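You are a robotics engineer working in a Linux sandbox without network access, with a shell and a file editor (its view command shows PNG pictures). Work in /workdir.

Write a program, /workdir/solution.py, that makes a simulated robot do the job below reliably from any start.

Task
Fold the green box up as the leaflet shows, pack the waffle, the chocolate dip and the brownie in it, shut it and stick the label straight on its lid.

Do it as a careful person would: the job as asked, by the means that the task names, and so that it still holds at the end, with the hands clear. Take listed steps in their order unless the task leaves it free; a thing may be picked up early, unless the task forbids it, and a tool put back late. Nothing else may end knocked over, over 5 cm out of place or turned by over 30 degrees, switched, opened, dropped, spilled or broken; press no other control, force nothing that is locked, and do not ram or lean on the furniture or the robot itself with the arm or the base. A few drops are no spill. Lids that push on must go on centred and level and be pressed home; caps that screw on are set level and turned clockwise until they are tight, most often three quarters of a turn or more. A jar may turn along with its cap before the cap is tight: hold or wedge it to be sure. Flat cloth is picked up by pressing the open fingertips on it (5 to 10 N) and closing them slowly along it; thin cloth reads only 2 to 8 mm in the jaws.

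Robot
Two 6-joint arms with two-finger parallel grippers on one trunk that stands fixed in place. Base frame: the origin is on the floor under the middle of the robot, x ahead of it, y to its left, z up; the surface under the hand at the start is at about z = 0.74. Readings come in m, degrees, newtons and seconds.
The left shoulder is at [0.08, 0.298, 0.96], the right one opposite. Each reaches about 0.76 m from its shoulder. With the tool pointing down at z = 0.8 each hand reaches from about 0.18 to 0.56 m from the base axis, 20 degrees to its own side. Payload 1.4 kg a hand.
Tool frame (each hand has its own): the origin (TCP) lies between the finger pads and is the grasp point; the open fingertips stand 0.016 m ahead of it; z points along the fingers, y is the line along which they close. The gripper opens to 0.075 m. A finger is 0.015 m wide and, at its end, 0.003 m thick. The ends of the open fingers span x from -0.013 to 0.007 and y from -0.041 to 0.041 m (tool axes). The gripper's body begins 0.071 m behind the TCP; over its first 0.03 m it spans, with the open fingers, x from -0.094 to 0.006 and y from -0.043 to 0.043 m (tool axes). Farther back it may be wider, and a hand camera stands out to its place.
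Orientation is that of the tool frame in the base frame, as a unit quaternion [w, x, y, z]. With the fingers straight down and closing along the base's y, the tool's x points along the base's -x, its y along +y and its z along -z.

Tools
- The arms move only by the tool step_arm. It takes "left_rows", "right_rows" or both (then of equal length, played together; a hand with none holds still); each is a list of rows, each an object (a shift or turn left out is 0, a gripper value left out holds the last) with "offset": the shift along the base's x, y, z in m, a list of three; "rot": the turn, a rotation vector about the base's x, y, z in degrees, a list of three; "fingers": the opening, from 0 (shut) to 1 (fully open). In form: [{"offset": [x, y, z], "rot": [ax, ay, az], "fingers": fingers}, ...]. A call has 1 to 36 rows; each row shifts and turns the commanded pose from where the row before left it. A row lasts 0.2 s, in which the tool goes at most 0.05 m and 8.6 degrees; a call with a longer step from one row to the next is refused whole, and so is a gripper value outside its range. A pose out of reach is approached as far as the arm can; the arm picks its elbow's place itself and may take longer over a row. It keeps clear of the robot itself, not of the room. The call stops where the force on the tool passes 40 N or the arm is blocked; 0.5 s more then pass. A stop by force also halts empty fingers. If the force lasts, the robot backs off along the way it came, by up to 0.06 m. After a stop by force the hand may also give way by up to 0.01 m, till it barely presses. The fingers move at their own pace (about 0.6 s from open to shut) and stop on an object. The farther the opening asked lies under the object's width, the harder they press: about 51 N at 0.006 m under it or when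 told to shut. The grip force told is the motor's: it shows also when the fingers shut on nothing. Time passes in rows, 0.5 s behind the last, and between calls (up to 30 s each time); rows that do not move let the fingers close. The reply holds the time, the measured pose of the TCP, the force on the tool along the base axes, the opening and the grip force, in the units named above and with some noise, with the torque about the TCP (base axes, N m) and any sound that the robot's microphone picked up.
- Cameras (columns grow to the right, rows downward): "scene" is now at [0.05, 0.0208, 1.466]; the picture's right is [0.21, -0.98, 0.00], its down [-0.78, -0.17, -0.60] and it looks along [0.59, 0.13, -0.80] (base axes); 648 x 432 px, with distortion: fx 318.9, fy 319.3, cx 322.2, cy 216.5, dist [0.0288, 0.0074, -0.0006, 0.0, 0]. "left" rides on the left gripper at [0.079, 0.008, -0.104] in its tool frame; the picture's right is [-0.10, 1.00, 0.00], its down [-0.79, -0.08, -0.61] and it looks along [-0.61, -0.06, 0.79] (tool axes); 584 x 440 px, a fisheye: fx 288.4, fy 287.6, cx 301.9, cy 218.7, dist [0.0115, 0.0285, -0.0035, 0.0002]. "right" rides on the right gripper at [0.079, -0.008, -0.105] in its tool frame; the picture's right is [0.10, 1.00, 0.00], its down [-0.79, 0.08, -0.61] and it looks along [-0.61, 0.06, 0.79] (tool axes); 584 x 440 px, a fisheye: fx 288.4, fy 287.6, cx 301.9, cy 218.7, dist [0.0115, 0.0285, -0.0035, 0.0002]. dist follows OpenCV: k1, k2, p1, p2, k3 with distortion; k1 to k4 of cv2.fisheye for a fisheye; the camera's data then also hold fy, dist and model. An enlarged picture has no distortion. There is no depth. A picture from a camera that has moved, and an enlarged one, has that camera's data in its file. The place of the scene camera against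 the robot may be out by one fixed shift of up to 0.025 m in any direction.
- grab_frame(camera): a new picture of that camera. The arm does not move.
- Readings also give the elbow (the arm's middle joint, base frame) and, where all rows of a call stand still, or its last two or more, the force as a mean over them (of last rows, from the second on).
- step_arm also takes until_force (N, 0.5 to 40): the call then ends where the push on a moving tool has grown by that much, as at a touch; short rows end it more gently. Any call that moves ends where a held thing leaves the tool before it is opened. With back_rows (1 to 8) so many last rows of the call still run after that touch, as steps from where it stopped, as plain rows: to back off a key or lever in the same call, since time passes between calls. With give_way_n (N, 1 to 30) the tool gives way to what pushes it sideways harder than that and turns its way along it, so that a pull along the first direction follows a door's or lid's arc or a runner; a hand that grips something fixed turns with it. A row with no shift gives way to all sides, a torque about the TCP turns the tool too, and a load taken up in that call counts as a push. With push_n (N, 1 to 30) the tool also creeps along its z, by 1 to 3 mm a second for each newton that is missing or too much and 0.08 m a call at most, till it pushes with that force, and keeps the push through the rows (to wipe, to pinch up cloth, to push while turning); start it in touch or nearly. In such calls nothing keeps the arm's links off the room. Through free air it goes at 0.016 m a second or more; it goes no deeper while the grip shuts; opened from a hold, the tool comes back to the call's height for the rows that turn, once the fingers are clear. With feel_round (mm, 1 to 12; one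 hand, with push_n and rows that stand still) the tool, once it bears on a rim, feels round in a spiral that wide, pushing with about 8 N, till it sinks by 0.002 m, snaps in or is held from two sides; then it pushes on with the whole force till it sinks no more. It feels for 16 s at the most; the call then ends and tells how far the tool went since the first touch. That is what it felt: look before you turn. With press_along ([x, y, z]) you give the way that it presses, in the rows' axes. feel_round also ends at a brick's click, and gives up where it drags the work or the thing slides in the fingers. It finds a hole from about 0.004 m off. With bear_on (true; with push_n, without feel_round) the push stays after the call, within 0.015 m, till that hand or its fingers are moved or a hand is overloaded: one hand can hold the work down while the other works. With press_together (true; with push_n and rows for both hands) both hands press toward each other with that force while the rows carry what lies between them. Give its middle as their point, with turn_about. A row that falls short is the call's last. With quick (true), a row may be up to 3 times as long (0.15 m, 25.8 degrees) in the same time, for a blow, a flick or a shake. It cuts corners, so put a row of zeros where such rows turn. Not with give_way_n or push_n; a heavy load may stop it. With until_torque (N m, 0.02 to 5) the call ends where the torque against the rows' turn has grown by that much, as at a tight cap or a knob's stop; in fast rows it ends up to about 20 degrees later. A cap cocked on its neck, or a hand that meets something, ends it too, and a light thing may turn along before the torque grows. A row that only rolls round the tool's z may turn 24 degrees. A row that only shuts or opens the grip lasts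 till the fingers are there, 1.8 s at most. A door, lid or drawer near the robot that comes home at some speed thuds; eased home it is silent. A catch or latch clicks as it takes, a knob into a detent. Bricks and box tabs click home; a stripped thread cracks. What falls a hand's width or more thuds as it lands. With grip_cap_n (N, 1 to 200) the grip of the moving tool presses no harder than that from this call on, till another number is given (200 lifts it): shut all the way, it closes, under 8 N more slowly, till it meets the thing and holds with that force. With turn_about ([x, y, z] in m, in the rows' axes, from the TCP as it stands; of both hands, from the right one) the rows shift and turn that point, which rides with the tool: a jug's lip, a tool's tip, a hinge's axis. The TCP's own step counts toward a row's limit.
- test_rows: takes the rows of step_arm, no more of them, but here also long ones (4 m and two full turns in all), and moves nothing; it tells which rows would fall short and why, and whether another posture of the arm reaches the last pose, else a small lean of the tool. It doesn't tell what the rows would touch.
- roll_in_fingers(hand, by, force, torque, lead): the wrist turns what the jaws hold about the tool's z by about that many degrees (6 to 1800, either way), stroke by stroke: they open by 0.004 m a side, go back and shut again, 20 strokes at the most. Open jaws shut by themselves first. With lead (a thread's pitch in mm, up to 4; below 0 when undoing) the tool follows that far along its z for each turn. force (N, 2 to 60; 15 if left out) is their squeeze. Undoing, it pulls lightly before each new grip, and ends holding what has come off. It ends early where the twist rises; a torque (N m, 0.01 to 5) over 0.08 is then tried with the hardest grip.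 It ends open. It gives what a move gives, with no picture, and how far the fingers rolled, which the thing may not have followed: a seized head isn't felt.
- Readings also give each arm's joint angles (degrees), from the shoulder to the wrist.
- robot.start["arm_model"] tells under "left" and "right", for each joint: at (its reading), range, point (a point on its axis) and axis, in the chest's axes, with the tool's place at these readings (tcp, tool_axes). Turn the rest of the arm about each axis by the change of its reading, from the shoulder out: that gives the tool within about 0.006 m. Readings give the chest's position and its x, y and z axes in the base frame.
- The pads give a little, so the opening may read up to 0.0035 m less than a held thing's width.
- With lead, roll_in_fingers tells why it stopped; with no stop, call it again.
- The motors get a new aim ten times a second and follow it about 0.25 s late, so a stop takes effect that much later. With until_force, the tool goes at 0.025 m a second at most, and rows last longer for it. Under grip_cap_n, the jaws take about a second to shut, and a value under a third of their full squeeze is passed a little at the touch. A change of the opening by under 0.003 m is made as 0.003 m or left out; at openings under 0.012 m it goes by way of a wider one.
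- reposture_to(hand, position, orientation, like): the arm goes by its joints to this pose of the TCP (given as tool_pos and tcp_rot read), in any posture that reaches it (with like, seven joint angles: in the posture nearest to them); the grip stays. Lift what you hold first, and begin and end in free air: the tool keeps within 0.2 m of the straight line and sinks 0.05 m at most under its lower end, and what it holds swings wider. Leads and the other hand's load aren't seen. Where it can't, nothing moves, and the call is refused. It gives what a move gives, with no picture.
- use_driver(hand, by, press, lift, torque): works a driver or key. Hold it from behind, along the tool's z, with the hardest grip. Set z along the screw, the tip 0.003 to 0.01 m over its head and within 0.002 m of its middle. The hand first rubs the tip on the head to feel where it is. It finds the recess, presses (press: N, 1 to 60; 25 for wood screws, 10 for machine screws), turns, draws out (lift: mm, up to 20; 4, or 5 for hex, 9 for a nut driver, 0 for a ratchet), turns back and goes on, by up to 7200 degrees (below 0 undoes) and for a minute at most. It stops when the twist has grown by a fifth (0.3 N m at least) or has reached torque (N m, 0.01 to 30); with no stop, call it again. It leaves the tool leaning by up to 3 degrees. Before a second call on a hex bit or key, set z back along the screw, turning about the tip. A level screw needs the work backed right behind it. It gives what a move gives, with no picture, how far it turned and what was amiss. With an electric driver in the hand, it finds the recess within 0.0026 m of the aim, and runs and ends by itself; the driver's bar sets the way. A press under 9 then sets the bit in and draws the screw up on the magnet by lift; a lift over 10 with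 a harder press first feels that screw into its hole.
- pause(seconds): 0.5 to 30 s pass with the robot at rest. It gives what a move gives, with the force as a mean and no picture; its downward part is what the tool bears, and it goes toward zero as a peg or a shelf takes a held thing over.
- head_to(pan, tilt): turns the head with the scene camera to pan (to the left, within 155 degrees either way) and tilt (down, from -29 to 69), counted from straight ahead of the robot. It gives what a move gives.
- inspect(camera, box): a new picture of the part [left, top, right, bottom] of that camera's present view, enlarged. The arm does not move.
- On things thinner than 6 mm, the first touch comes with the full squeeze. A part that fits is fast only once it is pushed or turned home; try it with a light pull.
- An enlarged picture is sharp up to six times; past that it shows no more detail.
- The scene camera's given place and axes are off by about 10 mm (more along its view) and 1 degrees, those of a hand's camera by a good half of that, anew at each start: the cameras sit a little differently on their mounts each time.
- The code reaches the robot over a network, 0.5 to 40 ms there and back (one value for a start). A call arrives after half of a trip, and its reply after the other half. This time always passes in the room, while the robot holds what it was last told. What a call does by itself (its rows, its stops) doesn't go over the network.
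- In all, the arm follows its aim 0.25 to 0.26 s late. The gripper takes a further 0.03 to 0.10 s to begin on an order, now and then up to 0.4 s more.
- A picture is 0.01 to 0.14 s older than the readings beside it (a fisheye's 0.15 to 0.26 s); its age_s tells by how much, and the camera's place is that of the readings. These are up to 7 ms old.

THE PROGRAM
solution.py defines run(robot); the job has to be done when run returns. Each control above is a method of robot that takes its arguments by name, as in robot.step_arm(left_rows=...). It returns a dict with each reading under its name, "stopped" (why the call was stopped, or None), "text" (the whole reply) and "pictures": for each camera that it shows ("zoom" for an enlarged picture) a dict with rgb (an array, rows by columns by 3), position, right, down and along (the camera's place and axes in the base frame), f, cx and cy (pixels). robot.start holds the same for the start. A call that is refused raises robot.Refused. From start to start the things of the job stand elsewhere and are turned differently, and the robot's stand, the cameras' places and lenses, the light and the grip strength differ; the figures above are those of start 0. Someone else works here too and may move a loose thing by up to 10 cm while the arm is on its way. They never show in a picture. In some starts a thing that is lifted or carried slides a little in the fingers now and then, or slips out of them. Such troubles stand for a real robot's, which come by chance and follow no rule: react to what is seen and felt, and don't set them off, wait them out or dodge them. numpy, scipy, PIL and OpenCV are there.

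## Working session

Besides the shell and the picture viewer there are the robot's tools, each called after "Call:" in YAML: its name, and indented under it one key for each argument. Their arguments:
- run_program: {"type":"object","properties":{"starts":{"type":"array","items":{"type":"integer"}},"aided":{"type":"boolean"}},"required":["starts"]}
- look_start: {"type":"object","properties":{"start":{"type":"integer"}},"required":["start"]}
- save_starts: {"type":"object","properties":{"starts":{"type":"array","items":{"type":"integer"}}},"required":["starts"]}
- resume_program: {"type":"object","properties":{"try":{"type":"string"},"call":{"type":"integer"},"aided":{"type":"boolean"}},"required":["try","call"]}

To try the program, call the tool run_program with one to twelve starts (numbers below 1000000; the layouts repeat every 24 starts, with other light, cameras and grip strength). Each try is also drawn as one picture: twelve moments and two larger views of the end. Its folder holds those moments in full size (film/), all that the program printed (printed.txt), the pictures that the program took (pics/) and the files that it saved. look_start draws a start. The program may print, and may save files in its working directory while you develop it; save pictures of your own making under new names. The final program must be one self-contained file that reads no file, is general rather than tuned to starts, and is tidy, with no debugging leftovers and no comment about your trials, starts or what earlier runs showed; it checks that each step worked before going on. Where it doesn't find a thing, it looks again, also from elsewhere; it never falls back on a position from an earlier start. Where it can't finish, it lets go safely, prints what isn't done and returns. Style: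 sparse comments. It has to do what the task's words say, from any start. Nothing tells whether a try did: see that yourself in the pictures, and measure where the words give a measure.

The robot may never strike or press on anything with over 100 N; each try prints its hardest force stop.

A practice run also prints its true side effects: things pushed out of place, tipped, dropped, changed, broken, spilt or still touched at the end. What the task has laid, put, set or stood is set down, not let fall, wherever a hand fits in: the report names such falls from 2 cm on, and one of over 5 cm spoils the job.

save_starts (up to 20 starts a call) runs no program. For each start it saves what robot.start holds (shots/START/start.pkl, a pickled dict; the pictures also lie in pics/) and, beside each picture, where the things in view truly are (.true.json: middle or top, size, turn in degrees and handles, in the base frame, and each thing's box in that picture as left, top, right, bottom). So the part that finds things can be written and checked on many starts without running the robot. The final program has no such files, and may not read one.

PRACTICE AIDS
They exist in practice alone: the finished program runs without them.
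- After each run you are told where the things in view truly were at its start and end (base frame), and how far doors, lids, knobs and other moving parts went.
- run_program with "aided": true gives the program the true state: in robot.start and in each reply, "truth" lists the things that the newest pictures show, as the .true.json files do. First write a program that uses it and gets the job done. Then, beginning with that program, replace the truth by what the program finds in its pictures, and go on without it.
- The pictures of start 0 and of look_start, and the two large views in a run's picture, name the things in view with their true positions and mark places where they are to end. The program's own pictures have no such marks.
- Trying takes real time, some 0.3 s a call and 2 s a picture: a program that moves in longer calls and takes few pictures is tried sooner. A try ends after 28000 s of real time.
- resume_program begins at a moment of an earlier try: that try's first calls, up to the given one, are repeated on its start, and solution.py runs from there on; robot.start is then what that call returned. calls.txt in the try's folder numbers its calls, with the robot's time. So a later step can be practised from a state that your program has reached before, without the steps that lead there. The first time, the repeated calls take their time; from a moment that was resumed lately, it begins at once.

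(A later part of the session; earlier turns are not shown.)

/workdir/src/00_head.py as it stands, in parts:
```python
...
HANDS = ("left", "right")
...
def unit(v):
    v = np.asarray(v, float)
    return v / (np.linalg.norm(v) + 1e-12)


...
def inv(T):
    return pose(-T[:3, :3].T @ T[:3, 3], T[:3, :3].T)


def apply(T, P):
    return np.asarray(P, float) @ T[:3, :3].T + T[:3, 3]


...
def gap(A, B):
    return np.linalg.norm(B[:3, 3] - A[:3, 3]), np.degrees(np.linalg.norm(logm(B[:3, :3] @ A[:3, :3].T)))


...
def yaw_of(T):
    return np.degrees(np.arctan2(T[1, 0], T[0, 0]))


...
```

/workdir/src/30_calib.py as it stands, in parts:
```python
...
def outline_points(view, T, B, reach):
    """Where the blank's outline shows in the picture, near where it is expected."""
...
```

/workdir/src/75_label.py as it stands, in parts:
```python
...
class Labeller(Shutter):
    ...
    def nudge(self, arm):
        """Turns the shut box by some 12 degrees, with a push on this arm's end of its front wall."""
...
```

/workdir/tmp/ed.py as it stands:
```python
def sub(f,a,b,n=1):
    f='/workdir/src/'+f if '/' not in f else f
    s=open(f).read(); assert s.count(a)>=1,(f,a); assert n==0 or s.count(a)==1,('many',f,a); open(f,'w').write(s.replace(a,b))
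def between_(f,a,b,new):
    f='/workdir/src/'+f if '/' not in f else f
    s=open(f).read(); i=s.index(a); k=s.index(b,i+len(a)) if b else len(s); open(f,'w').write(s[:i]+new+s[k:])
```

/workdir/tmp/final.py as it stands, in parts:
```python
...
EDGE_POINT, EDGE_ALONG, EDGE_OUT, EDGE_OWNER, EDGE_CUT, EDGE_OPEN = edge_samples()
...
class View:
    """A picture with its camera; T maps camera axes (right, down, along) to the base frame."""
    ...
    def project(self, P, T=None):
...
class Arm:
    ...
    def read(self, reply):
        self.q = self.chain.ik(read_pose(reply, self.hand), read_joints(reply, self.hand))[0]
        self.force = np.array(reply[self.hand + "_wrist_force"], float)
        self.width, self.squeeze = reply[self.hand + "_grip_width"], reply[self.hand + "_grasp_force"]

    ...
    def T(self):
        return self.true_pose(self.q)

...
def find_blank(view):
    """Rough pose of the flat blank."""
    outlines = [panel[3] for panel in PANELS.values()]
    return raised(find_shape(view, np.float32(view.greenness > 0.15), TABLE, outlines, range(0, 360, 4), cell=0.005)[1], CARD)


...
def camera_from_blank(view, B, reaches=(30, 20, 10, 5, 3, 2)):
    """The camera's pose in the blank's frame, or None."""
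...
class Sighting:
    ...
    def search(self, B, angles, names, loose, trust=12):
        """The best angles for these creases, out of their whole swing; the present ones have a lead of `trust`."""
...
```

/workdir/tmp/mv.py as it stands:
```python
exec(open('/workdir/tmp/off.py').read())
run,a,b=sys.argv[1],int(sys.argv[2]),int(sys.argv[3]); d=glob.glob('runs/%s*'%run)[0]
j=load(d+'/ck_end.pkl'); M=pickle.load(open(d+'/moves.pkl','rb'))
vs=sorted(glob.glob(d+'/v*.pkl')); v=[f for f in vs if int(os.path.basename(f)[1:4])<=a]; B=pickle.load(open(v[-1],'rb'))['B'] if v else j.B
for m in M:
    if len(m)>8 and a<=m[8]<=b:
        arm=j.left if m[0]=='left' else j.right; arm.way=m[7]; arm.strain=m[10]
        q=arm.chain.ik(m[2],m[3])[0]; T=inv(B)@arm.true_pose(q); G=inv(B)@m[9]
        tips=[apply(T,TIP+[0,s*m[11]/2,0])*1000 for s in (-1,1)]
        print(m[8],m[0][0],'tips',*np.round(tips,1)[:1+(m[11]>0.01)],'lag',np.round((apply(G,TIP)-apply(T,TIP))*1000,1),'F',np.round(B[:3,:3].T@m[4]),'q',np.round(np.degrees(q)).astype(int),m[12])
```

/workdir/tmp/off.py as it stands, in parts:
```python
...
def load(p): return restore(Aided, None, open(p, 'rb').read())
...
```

View /workdir/tmp/out.jpg

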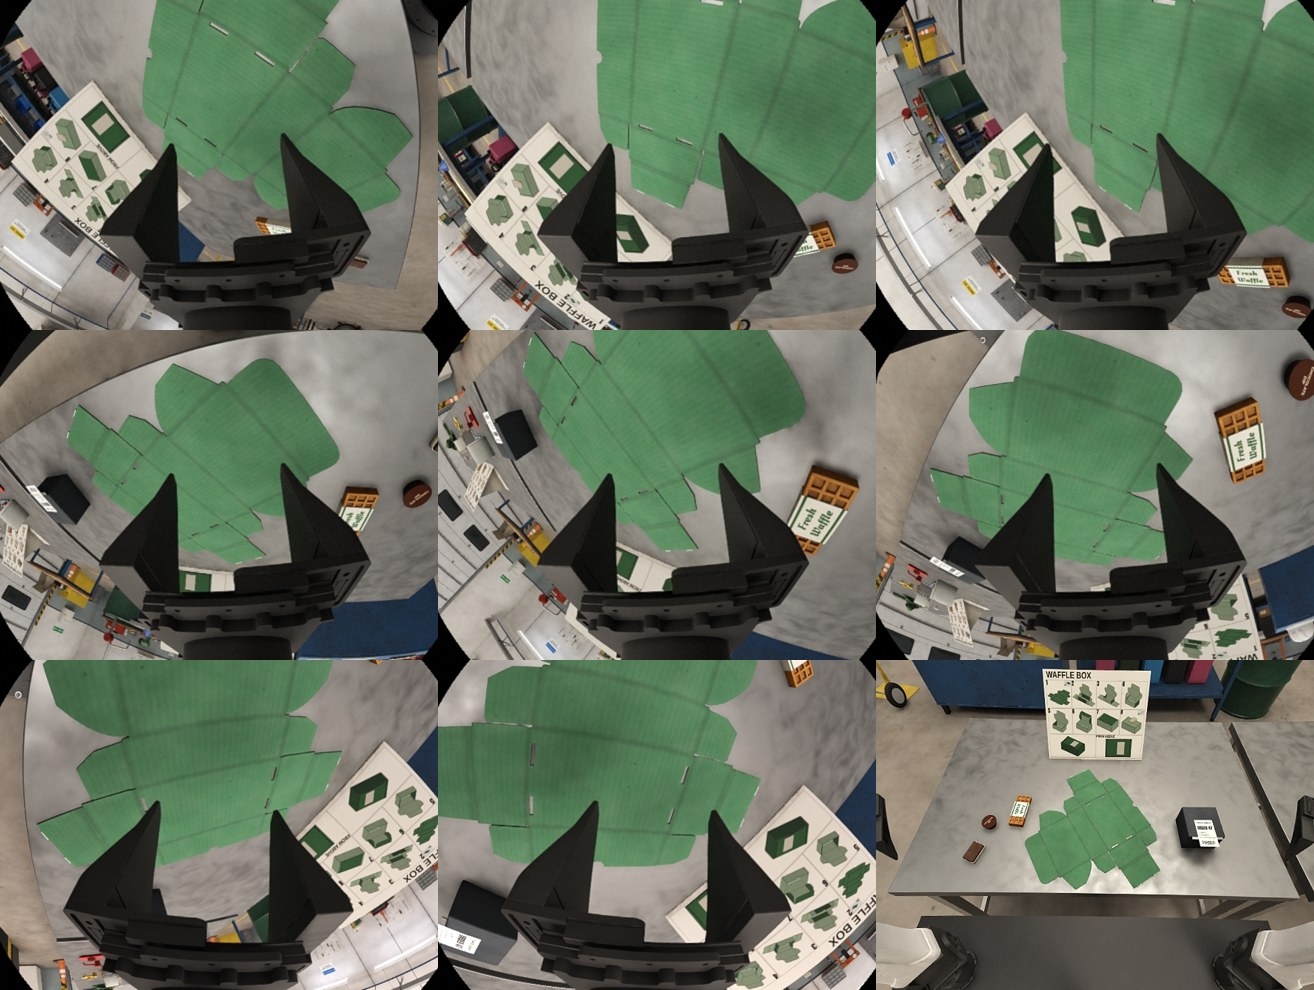

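```bash
cd /workdir && cat > tmp/c1.py <<'P'
exec(open('/workdir/tmp/off.py').read())
import json,time
from PIL import Image
def V(f):
    d=json.load(open(f[:-4]+'.json')); d['rgb']=np.array(Image.open(f).convert('RGB')); return View(d)
d='runs/094_start182/pics/'
w=V(d+'003_scene.png'); B=find_blank(w); S=camera_from_blank(w,B); B2=w.T@inv(S)
print(B[:3,3],yaw_of(B),np.round(B[:3,3]*1000),np.round(B2[:3,3]*1000),yaw_of(B2))
ims=[]
for f in sorted(glob.glob(d+'*_left.png'))[1:10]:
    v=V(f); out=[]
    for reaches in ((30,20,10,5,3,2),(60,45,30,20,10,5,3,2),(60,60,45,45,30,30,20,10,5,3,2)):
        t=time.time(); T=camera_from_blank(v,B,reaches)
        out.append('None' if T is None else '%.0fmm %.1fdeg'%(1000*gap(B@T,v.T)[0],gap(B@T,v.T)[1])); out.append('%.1fs'%(time.time()-t))
    print(f[-12:],out)
    im=v.rgb.copy()
    for p in v.project(apply(B,EDGE_POINT[EDGE_OPEN])).astype(int): cv2.circle(im,tuple(map(int,p)),1,(255,0,0),-1)
    ims.append(im)
Image.fromarray(np.vstack([np.hstack(ims[0:2]),np.hstack(ims[3:5])])).save('tmp/out.jpg',quality=85)
P
OMP_NUM_THREADS=1 python3 tmp/c1.py; grep -h sights runs/08[5-9]_start*/log.txt runs/094*/log.txt | sed 's/.*sights//' | sort | uniq -c
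```

```text
[ 0.5 -0.   0.7] 32.0 [545. -50. 742.] [517. -54. 774.] 30.6381500805049
005_left.png ['None', '0.1s', '27mm 4.0deg', '0.1s', '27mm 4.0deg', '0.1s']
008_left.png ['None', '0.0s', '28mm 6.8deg', '0.1s', '28mm 6.8deg', '0.1s']
010_left.png ['16mm 4.0deg', '0.0s', '16mm 4.0deg', '0.1s', '16mm 4.0deg', '0.1s']
012_left.png ['None', '0.1s', '28mm 6.4deg', '0.1s', '28mm 6.4deg', '0.1s']
015_left.png ['None', '0.1s', '26mm 8.0deg', '0.1s', '26mm 8.0deg', '0.1s']
017_left.png ['26mm 5.8deg', '0.0s', '26mm 5.8deg', '0.1s', '26mm 5.8deg', '0.1s']
019_left.png ['None', '0.1s', '33mm 7.0deg', '0.1s', '33mm 7.0deg', '0.1s']
022_left.png ['29mm 5.3deg', '0.1s', '29mm 5.3deg', '0.1s', '29mm 5.3deg', '0.1s']
024_left.png ['25mm 4.4deg', '0.0s', '25mm 4.4deg', '0.1s', '25mm 4.4deg', '0.1s']
      1  [0, 9]
      9  [1, 9]
      1  [2, 9]
      1  [3, 9]
      1  [4, 9]
      1  [7, 6]
      2  [7, 9]
      3  [8, 9]
      3  [9, 3]
      2  [9, 5]
      2  [9, 8]
     60  [9, 9]
```

View /workdir/tmp/out.jpg

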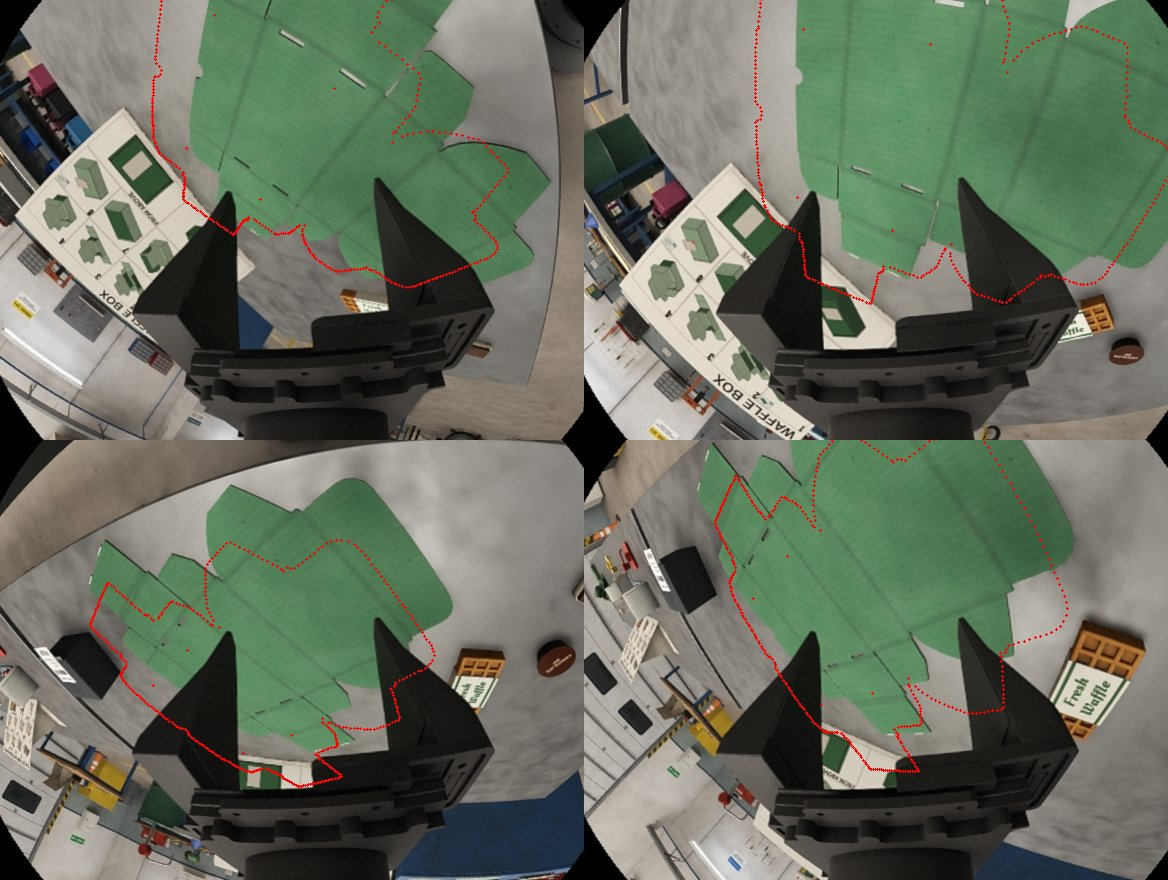

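```bash
cd /workdir && grep -n "camera_from_blank" src/*.py && python3 - <<'P'
exec(open('/workdir/tmp/ed.py').read())
between_('30_calib.py','def camera_from_blank(view, B, reaches','TIP_SEEN =','''def camera_from_blank(view, B):
    """The camera's pose in the blank's frame, or None; the best of a wide, a middling and a narrow search."""
    reaches, best = (110, 80, 60, 45, 30, 20, 10, 5, 3, 2), (0, None)
    for first in (0, 2, 4):
        T = view.T
        for reach in reaches[first:]:
            P, seen, n = outline_points(view, T, B, reach)
            if len(P) < 60:
                break
            P = apply(B, P)
            fit = least_squares(lambda x: np.r_[np.sum((view.project(P, nudge(T, x)) - seen) * n, 1), x * reach * 4],
                                np.zeros(6), loss="cauchy", f_scale=max(0.5, reach / 5), x_scale=[1, 1, 1, 4, 4, 4])
            T = nudge(T, fit.x)
        if len(P) > 120 and np.median(np.abs(fit.fun)) < 0.35:
            best = max(best, (np.sum(np.abs(fit.fun) < 0.7), inv(B) @ T), key=lambda found: found[0])
    return best[1]


''')
P
cat > tmp/c2.py <<'P'
exec(open('/workdir/tmp/off.py').read())
import json,time
from PIL import Image
def V(f):
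    d=json.load(open(f[:-4]+'.json')); d['rgb']=np.array(Image.open(f).convert('RGB')); return View(d)
rng=np.random.default_rng(1)
for d in sorted(glob.glob('runs/094_start*/pics/')):
    w=V(sorted(glob.glob(d+'*_scene.png'))[1]); B=find_blank(w); S=camera_from_blank(w,B); t=time.time(); n=m=bad=0
    for h in HANDS:
        for f in sorted(glob.glob(d+'*_%s.png'%h))[1:10]:
            v=V(f); T=camera_from_blank(v,B)
            if T is None: continue
            n+=1; v.T=nudge(B@T,np.r_[0.04*unit(rng.normal(size=3)),np.radians(9)*unit(rng.normal(size=3))])
            U=camera_from_blank(v,B); m+=U is not None; bad+=U is not None and gap(U,T)[0]>0.003
    print(d[14:17],S is not None,n,m,bad,'%.1fs'%((time.time()-t)/2))
P
OMP_NUM_THREADS=1 python3 tmp/c2.py
```

```text
src/30_calib.py:59:def camera_from_blank(view, B, reaches=(30, 20, 10, 5, 3, 2)):
src/50_job.py:168:            seen = camera_from_blank(view, B)
src/50_job.py:181:            scene_in_blank = camera_from_blank(self.wide, B)
178 True 18 18 0 3.8s
180 True 18 18 0 3.8s
181 True 18 18 0 3.7s
182 True 18 17 0 3.9s
183 True 18 18 0 3.7s
184 True 18 16 0 3.7s
185 True 18 17 0 3.8s
186 True 17 17 0 3.8s
187 True 18 18 0 3.9s
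188 True 18 18 0 3.9s
189 True 18 18 0 4.0s
190 True 18 18 0 3.9s
```

```bash
cd /workdir && grep -E "toff|survey" runs/094_start183/log.txt | head -5 | cut -c1-200; awk '/== pack_food/{p=1} p' runs/094_start183/log.txt | head -60 | cut -c1-220; echo; awk -F'[][]' '$2>=612 && $2<=660' runs/094_start181/log.txt | cut -c1-250; python3 tmp/mv.py 094_start181 630 640
```

```text
[43] toff [-3.5 -1.   0. ] 0.4
[43] == survey cpu 4
[45] survey w[741, 231],82 e2/-3 c[409, 287],-1 e2/-0 b[287, 378],167 e5/1 l[387, -394],-97 e2/1 packed
[45] CKPT survey call 45
[67] survey w[741, 231],82 e2/-3 c[410, 369],1 e4/-0 b[287, 377],167 e5/0 l[387, -394],-97 e2/1 packed
[478] == pack_food cpu 37
[479] top 0.00 w[803, 197, 749],79,t0 c[379, 448, 748],-86,t0 b[294, 381, 748],167,t0 l[388, -398, 815],-96,t0
[480] look  [470, 21] -67   968/96 
[481] survey c[371, 444],-3 e6/-0 b[287, 378],167 e5/1 w[789, 202],82 e9/-3 l[387, -394],-97 e2/1 packed
[484] aim left [0.4 3.5 5.7] 1.05
[486] close waffle 0.48 [18.  4.  2.] -4.3
[488] TEXT left r1 the arm is stretched; 0.032 m and 0.0
[489] TEXT left r1 the arm is stretched; 0.028 m and 0.0
[490] TEXT left r1 the arm is stretched; 0.028 m and 0.0
[491] TEXT left r1 the arm is stretched; 0.026 m and 0.0
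[492] TEXT left r1 the arm is stretched; 0.025 m and 0.0
[493] TEXT left r1 the arm is stretched; 0.022 m and 0.0
[494] TEXT left r1 the arm is stretched; 0.042 m and 0.0
[495] TEXT left r1 the arm is stretched; 0.036 m and 0.0
[496] TEXT left r1 the arm is stretched; 0.035 m and 0.0
[498] look  [470, 21] -67   976/89 
[499] survey c[371, 444],-3 e6/-0 b[287, 377],167 e5/0 w[791, 202],80 e7/-1 l[387, -394],-97 e2/1 packed
[502] aim left [-4.8 -1.8 -1.7] 1.0
[504] close waffle 0.21 [-8.  4. -0.] 4.7
[506] TEXT left r1 the arm is stretched; 0.028 m and 0.0
[507] TEXT left r1 the arm is stretched; 0.03 m and 0.0
[508] TEXT left r1 the arm is stretched; 0.027 m and 0.0
[509] TEXT left r1 the arm is stretched; 0.026 m and 0.0
[510] TEXT left r1 the arm is stretched; 0.024 m and 0.0
[511] TEXT left r1 the arm is stretched; 0.024 m and 0.0
[512] TEXT left r1 the arm is stretched; 0.021 m and 0.0
[513] TEXT left r1 the arm is stretched; 0.042 m and 0.0
[514] TEXT left r1 the arm is stretched; 0.036 m and 0.0
[516] look  [470, 21] -67   974/91 
[517] survey c[371, 444],-3 e6/-0 b[287, 377],167 e5/0 w[791, 202],80 e7/-1 l[387, -394],-97 e2/1 packed
[520] aim left [-6.3 -3.8 -7.5] 1.76
[522] close waffle 0.20 [-17.   6.   1.] 4.0
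[524] TEXT left r1 the arm is stretched; 0.032 m and 0.0
[525] TEXT left r1 the arm is stretched; 0.031 m and 0.0
[526] TEXT left r1 the arm is stretched; 0.029 m and 0.0
[527] TEXT left r1 the arm is stretched; 0.027 m and 0.0
[528] TEXT left r1 the arm is stretched; 0.026 m and 0.0
[529] TEXT left r1 the arm is stretched; 0.023 m and 0.0
[530] TEXT left r1 the arm is stretched; 0.021 m and 0.0
[531] TEXT left r1 the arm is stretched; 0.042 m and 0.0
[532] TEXT left r1 the arm is stretched; 0.036 m and 0.0
[534] look  [470, 21] -67   980/85 
[535] survey c[371, 444],-3 e6/-0 b[287, 377],167 e5/0 w[790, 201],80 e8/-0 l[387, -394],-97 e2/1 packed
[538] aim left [-4.7 -2.6 -0.7] 1.2
[540] close waffle 0.20 [-22.   4.   2.] -1.4
[542] TEXT left r1 the arm is stretched; 0.035 m and 0.0
[543] TEXT left r1 the arm is stretched; 0.029 m and 0.0
[544] TEXT left r1 the arm is stretched; 0.029 m and 0.0
[545] TEXT left r1 the arm is stretched; 0.026 m and 0.0
[546] TEXT left r1 the arm is stretched; 0.025 m and 0.0
[547] TEXT left r1 the arm is stretched; 0.024 m and 0.0
[548] TEXT left r1 the arm is stretched; 0.021 m and 0.0
[549] TEXT left r1 the arm is stretched; 0.043 m and 0.0
[550] TEXT left r1 the arm is stretched; 0.033 m and 0.0
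[552] look  [470, 21] -67   971/94 
[553] survey c[371, 444],-3 e6/-0 b[287, 377],167 e5/0 w[791, 202],80 e7/-1 l[387, -394],-97 e2/1 packed
[556] aim left [-5.1 -3.1 -7.8] 1.62
[558] close waffle 0.52 [-7.  1.  1.] 2.4
[567] touch w[803, 197, 748],79,t0 c[379, 448, 748],-86,t0 b[294, 381, 748],167,t0 l[388, -398, 815],-96,t0 l tip [-16.6 350.   24. ] err [-0.8 -2.   1. ] F [1. 1. 4.] g45.8 w0
[569] pulled w[803, 197, 749],79,t0 c[379, 448, 748],-86,t0 b[294, 381, 748],167,t0 l[388, -398, 815],-96,t0 l tip [-271.4  120.1   10.3] err [ -7.  -20.6 -14.1] F [ 1.  2. -2.] g46.2 w0

[614] aim left [-1.1  1.1 -1.5] 0.32
[616] close brownie 0.70 [ 3. 10. -8.] -0.9
[626] gripped brownie w[502, 35, 752],110,t0 c[468, -27, 753],33,t4 b[515, 285, 748],-1,t0 l[440, -296, 815],-92,t0 l tip [-253.8  211.2    9.7] err [1.9 2.8 4.1] F [-1.  1. -0.] g12.3 w0
[629] look  [474, 23] -68   971/78 
[630] survey b[511, 286],1 e2/-1 l[441, -290],-92 e3/0 packed c w
[633] close brownie 0.68 [ 1. 10. -7.] -0.7
[638] STOPPED stopped in row 2 (left hand): the force on the tool passed its limit at 73 N (the readings are from after the stop); the commanded pose is now the measured one
[638] trying stopped in row 2 (left hand): the force on the tool passed its limit at 73 N (the readings are from after the stop); the commanded pose is now the measured one
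[647] aim left [-1.3 -3.9 -2.4] 1.18
[648] look  [469, 22] -66  lid=3  964/74 
[649] survey b[511, 287],-0 e2/-1 l[441, -290],-92 e3/1 packed c w
[652] close brownie 0.72 [-2. -0. -7.] 0.3
631 l tips [-214.2  167.   112. ] [-241.6   97.2  111.6] lag [-3.3 -0.6 -2.3] F [-2. -3.  0.] q [  3  44  67  68 105  95]  oF0
632 l tips [-211.3  164.8   63.7] [-238.3   94.9   63.3] lag [ -6.8   2.2 -18.2] F [-3.  0.  8.] q [  2  47  74  58 102  94] wL=-4 lid=-2 oF1
634 l tips [-208.3  176.8   61.2] [-235.2  106.9   57. ] lag [-19.2  -5.3 -27.9] F [-0.  1.  9.] q [  1  47  75  54 100  93] wL=-6 oF1
635 l tips [-203.8  182.8   57. ] [-230.   112.8   50.5] lag [-24.1 -11.3 -22.5] F [-2.  2. 15.] q [ 1 47 76 51 98 93] wL=-7 lid=-7 oF1
636 l tips [-206.6  180.2   56.1] [-233.4  110.4   50.7] lag [-21.   -8.8 -22.1] F [-2.  2. 16.] q [ 1 47 76 52 98 92] lid=-10 oF2
637 l tips [-204.6  172.7   55. ] [-231.9  103.    51.4] lag [-22.7  -1.3 -21.9] F [-2.  3. 18.] q [ 1 47 76 53 98 92] wL=-6 lid=-7 oF1
638 l tips [-223.1  155.3   16.3] [-253.5   86.8   19.9] lag [-2.7 15.5 13.1] F [-1. -0.  0.] q [  3  51  78  53 105  91] wL=2 lid=2 oF0
639 l tips [-222.1  155.1   16. ] [-252.7   86.7   19.7] lag [-0.5 -0.  -0.1] F [-1.  0. -0.] q [  3  51  78  53 105  91]  oF0
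640 l tips [-222.1  155.1   16. ] [-252.7   86.7   19.7] lag [-0.5 -0.  -0.1] F [-0. -0.  0.] q [  3  51  78  53 105  91]  oF1
```

```bash
cd /workdir && ls && wc -l src/*.py && cat build.sh final.sh && ls runs | tail -30
```

```text
__pycache__
build.sh
exp
final.sh
final_092.py
last.sh
pics
runs
shots
solution.py
src
src_bak_050
src_bak_065
src_bak_070
src_bak_071
src_bak_073
src_bak_074
src_bak_078
src_bak_079
src_bak_080
src_bak_081
src_bak_082
src_bak_083
src_bak_084
src_bak_085
src_bak_086
src_bak_087
src_bak_088
src_bak_089
src_bak_091
src_bak_094
start0
tmp
   148 src/00_head.py
   180 src/10_model.py
   397 src/20_arm.py
   133 src/30_calib.py
   193 src/35_see.py
   114 src/36_things.py
   195 src/50_job.py
   144 src/52_watch.py
    55 src/55_slide.py
   175 src/56_food.py
    84 src/57_layout.py
   368 src/60_fold.py
   171 src/70_lid.py
   153 src/75_label.py
   247 src/80_main.py
     2 src/90_run.py
  2759 total
#!/bin/bash
# ./build.sh exp/x.py [checkpoint.pkl]
cd /workdir; (for f in src/*.py exp/dev.py $1; do cat $f; echo; echo; done
if [ -n "$2" ]; then python3 -c "
import base64,zlib,pickle,sys
b=open('$2','rb').read(); print('CK=%r'%base64.b64encode(zlib.compress(b)).decode()); print('resume at call',pickle.loads(b)[0],file=sys.stderr)"; fi) > solution.py; python3 -m py_compile solution.py && echo built
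#!/bin/bash
# final.sh [out] : the program without any logging
cd /workdir; python3 - "${1:-solution.py}" <<'P'
import glob,re,sys
text='\n\n\n'.join(open(f).read().strip('\n') for f in sorted(glob.glob('src/*.py')))+'\n'
out=[l for l in text.split('\n') if not re.match(r'\s*(if [^:]*: )?(self\.trace\w*\(|self\.mark\(|note\()',l)]
text='\n'.join(out)
text=text.replace('except Trouble as trouble:\n            for arm in busy','except Trouble:\n            for arm in busy')
open(sys.argv[1],'w').write(text)
P
python3 -m py_compile ${1:-solution.py} && python3 tmp/chk.py ${1:-solution.py} x
089_start149
089_start151
089_start160
090_start149
091_start149
092_start168
092_start169
092_start170
092_start171
092_start172
092_start173
092_start174
092_start175
092_start176
092_start177
092_start178
092_start179
093_start10
094_start178
094_start180
094_start181
094_start182
094_start183
094_start184
094_start185
094_start186
094_start187
094_start188
094_start189
094_start190
```

```bash
cd /workdir && cat src/56_food.py
```

```text
# ---------------------------------------------------------------- food

GENTLE = 3.5


def grasp(turn, lean, along=0):
    """The hand in a thing's frame: jaws across its width at turn 0, leaning toward the camera's side."""
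    low = 3 + 7 * abs(np.sin(np.radians(lean)))
    return pose(R=rz(turn)) @ tool(mm(along + (9 - low) * tan(lean), 0, low), (tan(lean), 0, -1), (-1, 0, 0))


def span(name, G):
    return FOOD[name][int(abs(G[1, 1]) > 0.7)]


class Packer(Slider):
    def can_take(self, name, F, G):
        """Whether the left hand can go to this grasp, clear of the box and with its open fingers clear of the other food."""
        fingers = apply(F @ G, grid((-0.02, 0, 0.008), (-0.043, -0.035, 0.035, 0.043)) + TIP)
        if any(distance(P, FOOD[other], fingers).min() < 0.003 for other, P in self.food.items() if other != name):
            return False
        q, ease = self.left.comfort(self.as_reached(name, F) @ G)
        return ease > 2 and min(self.left.room(q, box).min() for box in (self.obstacles(), self.open_box)) > 0.004

    def packing(self, name, F):
        """A grasp for this food at F, and the hand's pose in the box frame that sets it down; None if there is none.

        The hand has to lean toward the box's front, so that its wrist stays off the upright lid."""
        if name == "waffle":
            tilted = pose(mm(-10, 27, 0)) @ hinge(mm(0, -28, 0), (1, 0, 0), np.radians(18))
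            choices = [(grasp(turn, lean), tilted @ grasp(0, lean)) for lean in (12, 20, 4) for turn in (0, 180)]
        elif name == "brownie":
            choices = [(grasp(turn, lean), pose(mm(-36, -16, 0), rz(90)) @ grasp(0, lean)) for lean in (17, 21) for turn in (90, 270)]
        else:
            tilted = pose(mm(44, -19, 0)) @ hinge(mm(-22, 0, 0), (0, -1, 0), np.radians(7)) @ pose(R=rz(90))
            ahead = np.degrees(np.arctan2(F[1, 3] - 0.3, F[0, 3] - 0.06)) - yaw_of(F)
            choices = [(grasp(ahead + turn, lean), tilted @ grasp(0, lean)) for lean in (17, 21) for turn in (0, -30, 30, -60, 60, -90, 90)]
        return next(((G, T) for G, T in choices if self.can_take(name, F, G)), None)

    def grasps(self, name):
        """Any grasps that serve to move this food on the table, the best first."""
        turns = range(0, 360, 20) if name == "chocolate dip" else (0, 180, 90, 270) if name == "brownie" else (0, 180)
        leans = (0, 14, -14, 28, -28, 38, -38, 46)
        for along in (0, -20, 20, -40, 40) if name == "waffle" else (0,):
            yield from (G for lean in leans for turn in turns for G in [grasp(turn, lean, along)] if self.can_take(name, self.food[name], G))

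    def free_places(self, name, taken):
        """Places on the table for this food that are clear of the points `taken`, the nearest first."""
        now, size = self.food[name], FOOD[name]
        others = [apply(F, patch(FOOD[other] + 0.02)) for other, F in self.food.items() if other != name]
        taken = np.concatenate([taken] + others)
        places = [pose([x, y, TABLE], rz(yaw_of(now) + turn)) for turn in range(-90, 91, 30)
                  for x in np.arange(self.table_front + 0.04, 0.6, 0.02) for y in np.arange(0.15, 0.56, 0.02)]
        for F in sorted(places, key=lambda F: gap(F, now) @ np.array([1, 0.001]) + 0.5 * abs(F[0, 3] - 0.42)):
            x, y, _ = apply(F, patch(size, 1)).T
            if x.min() > self.table_front + 0.015 and y.max() < self.table_left - 0.025 and distance(F, size, taken).min() > 0.016:
                yield F

    def has_food(self):
        return self.left.width > 0.025

    def take_up(self, name, G):
        """Looks again from just above, then grips; False if the food isn't in the jaws."""
        arm = self.left
        self.approach(arm, raised(self.as_reached(name, self.food[name]) @ G, 0.04), 1.0, tolerance=None)
        F = self.look_closely(name)
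        if F is None or arm.comfort(F @ G)[1] < -4:
            return False
        T = F @ G
        self.go({arm: raised(T, 0.026)}, tolerance=0.002)
        self.go({arm: [raised(T, 0.004)]}, step=0.005, tolerance=0.0015)
        if arm.lag[2] < -0.005:
            return False
        self.go({arm: [raised(T, -0.005)] * 2}, step=0.003)
        T = raised(T, np.clip(0.003 - 0.005 - arm.lag[2], -0.002, 0.006))
        self.go({arm: T}, step=0.003, tolerance=0.0025)
        self.grip(arm, 0.0, grip_cap_n=GENTLE)
        self.trace("gripped " + name, arm)
        if self.has_food() and arm.width < span(name, G) + 0.006:
            arm.cargo = apply(inv(G), patch(FOOD[name] - 0.016, 0.02) + mm(0, 0, 9))
            self.go({arm: raised(arm.goal, 0.03)}, step=0.01)
            return True
        self.grip(arm, 1.0)
        return False

    def carry(self, path, clear):
        """Carries the food over to the first of these poses of the hand, and slowly through the others."""
        arm = self.left
        self.play({arm: self.transit(arm, lifted(arm.goal, clear), lifted(path[0], clear))})
        self.settle([arm], 0.002)
        for T in path:
            if not self.has_food() or np.linalg.norm(arm.lag) > 0.015:
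                raise Stopped("the food has slipped out or met something")
            self.go({arm: T}, step=0.012 if T is path[0] else 0.005, tolerance=0.002)

    def set_down(self, name, G, path, clear, opening):
        """Lets the food go at the end of this path; if it can't get there, where it was taken from."""
        arm = self.left
        try:
            self.carry(path, clear)
        except Trouble:
            if self.has_food():
                T = self.as_reached(name, self.food[name]) @ G
                self.carry([raised(T, 0.02), T], clear)
            raise
        finally:
            arm.cargo = arm.cargo[:0]
        self.trace("set down", arm)
        self.grip(arm, min(1.0, (arm.width + opening) / OPEN))

    def move_aside(self, name, taken):
        """Moves food to a free place, if possible one from which it can be packed."""
        grasps = list(islice(self.grasps(name), 6))
        if not grasps:
            return self.pull_in(name, taken)
        places = list(islice(((F, G) for F in self.free_places(name, taken) for G in islice((G for G in grasps if self.can_take(name, F, G)), 1)), 150))
        if not places:
            raise Trouble("there is no free place for the %s" % name)
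        F, G = next((found for errors in ((0.018, -0.012), (0,)) for found in places
                     if all(self.packing(name, shifted(found[0], [dx, 0, 0])) for dx in errors)), places[0])
        if self.take_up(name, G):
            seen, found = self.misses[name]
            T = shifted(F @ G, (found - seen)[:3, 3] * max(0, 1 - gap(F, seen)[0] / 0.2))
            self.set_down(name, G, [raised(T, 0.02), T], 0.04, OPEN)
            self.food[name] = F
        self.go({self.left: raised(self.left.goal, 0.05)}, step=0.012)

    def pull_in(self, name, taken):
        """Draws food that is too far off for a grasp toward the robot, with a fingertip lightly on its top."""
        arm, size = self.left, FOOD[name]
        shoulder = np.r_[arm.chain.points[0, :2], TABLE + size[2]]

        def touch(F):
            spots = apply(F, patch(np.maximum(size - [0.045, 0.036, 0], 0.002), 1) + [0, 0, size[2]])
            spot = min(spots, key=lambda p: np.linalg.norm(p - shoulder))
            out = unit(spot - shoulder)
            poses = [tool(spot, out * tan(lean) - [0, 0, 1], -out) @ pose(mm(-6, 0, 0)) for lean in range(20, 55, 2)]
            return next((T for T in poses if arm.comfort(T)[1] > 2), poses[-1]), spot

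        T, spot = touch(self.as_reached(name, self.food[name]))
        way = np.array([0.5, max(spot[1], self.place[1, 3] + 0.27), spot[2]]) - spot
        lane = np.concatenate([apply(shifted(self.food[name], k * way), patch(size + 0.03)) for k in np.linspace(0, 1.2, 9)])
        for other, F in self.food.items():
            if other != name and distance(F, FOOD[other], lane).min() < 0 and next(self.grasps(other), None) is not None:
                return self.move_aside(other, np.r_[taken, lane])
        self.approach(arm, raised(T, 0.03), 0.0, clear=0.06, tolerance=None)
        F = self.look_closely(name)
        if F is not None:
            T, _ = touch(F)
            self.go({arm: raised(T, 0.008)}, step=0.008, tolerance=0.002)
            self.go({arm: T}, step=0.003, loads={arm: [0, 0, -2]})
            self.trace("touch", arm)
            self.go({arm: shifted(T, 0.1 * way)}, step=0.006, loads={arm: 1.5 * unit(way) - [0, 0, 2]})
            self.go({arm: shifted(T, way)}, step=0.01)
            self.trace("pulled", arm)
        self.go({arm: raised(arm.T, 0.05)}, step=0.012, loads={arm: np.zeros(3)})

    def pack(self, name):
        """Lowers the food in front of its place, then pushes it back, which leaves room for the tuck flap."""
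        arm = self.left
        G, T = self.packing(name, self.food[name])
        if not self.take_up(name, G):
            return
        T = self.B @ T
        if name == "waffle":
            self.set_down(name, G, [shifted(T, self.force(0, v, z) / 1000) for v, z in ((-20, 80), (-5, 22), (0, 0))], 0.095, 0.008)
            self.play({arm: [shifted(T, self.force(0, -0.002, 0.004))] * 2})
            self.grip(arm, (FOOD[name][1] - 0.006) / OPEN, grip_cap_n=GENTLE)
            self.trace("pushed", arm)
            self.grip(arm, (FOOD[name][1] + 0.004) / OPEN)
        else:
            path = [shifted(T, self.force(0, v, z) / 1000) for v, z in ((-3, 75), (-11, 26), (-10, 4), (0, 1))]
            self.set_down(name, G, path, 0.095, span(name, G) + 0.008 - arm.width)
        self.packed.add(name)
        self.go({arm: [shifted(arm.goal, -0.02 * T[:3, 2]), raised(shifted(arm.goal, -0.04 * T[:3, 2]), 0.06)]}, step=0.012)
```

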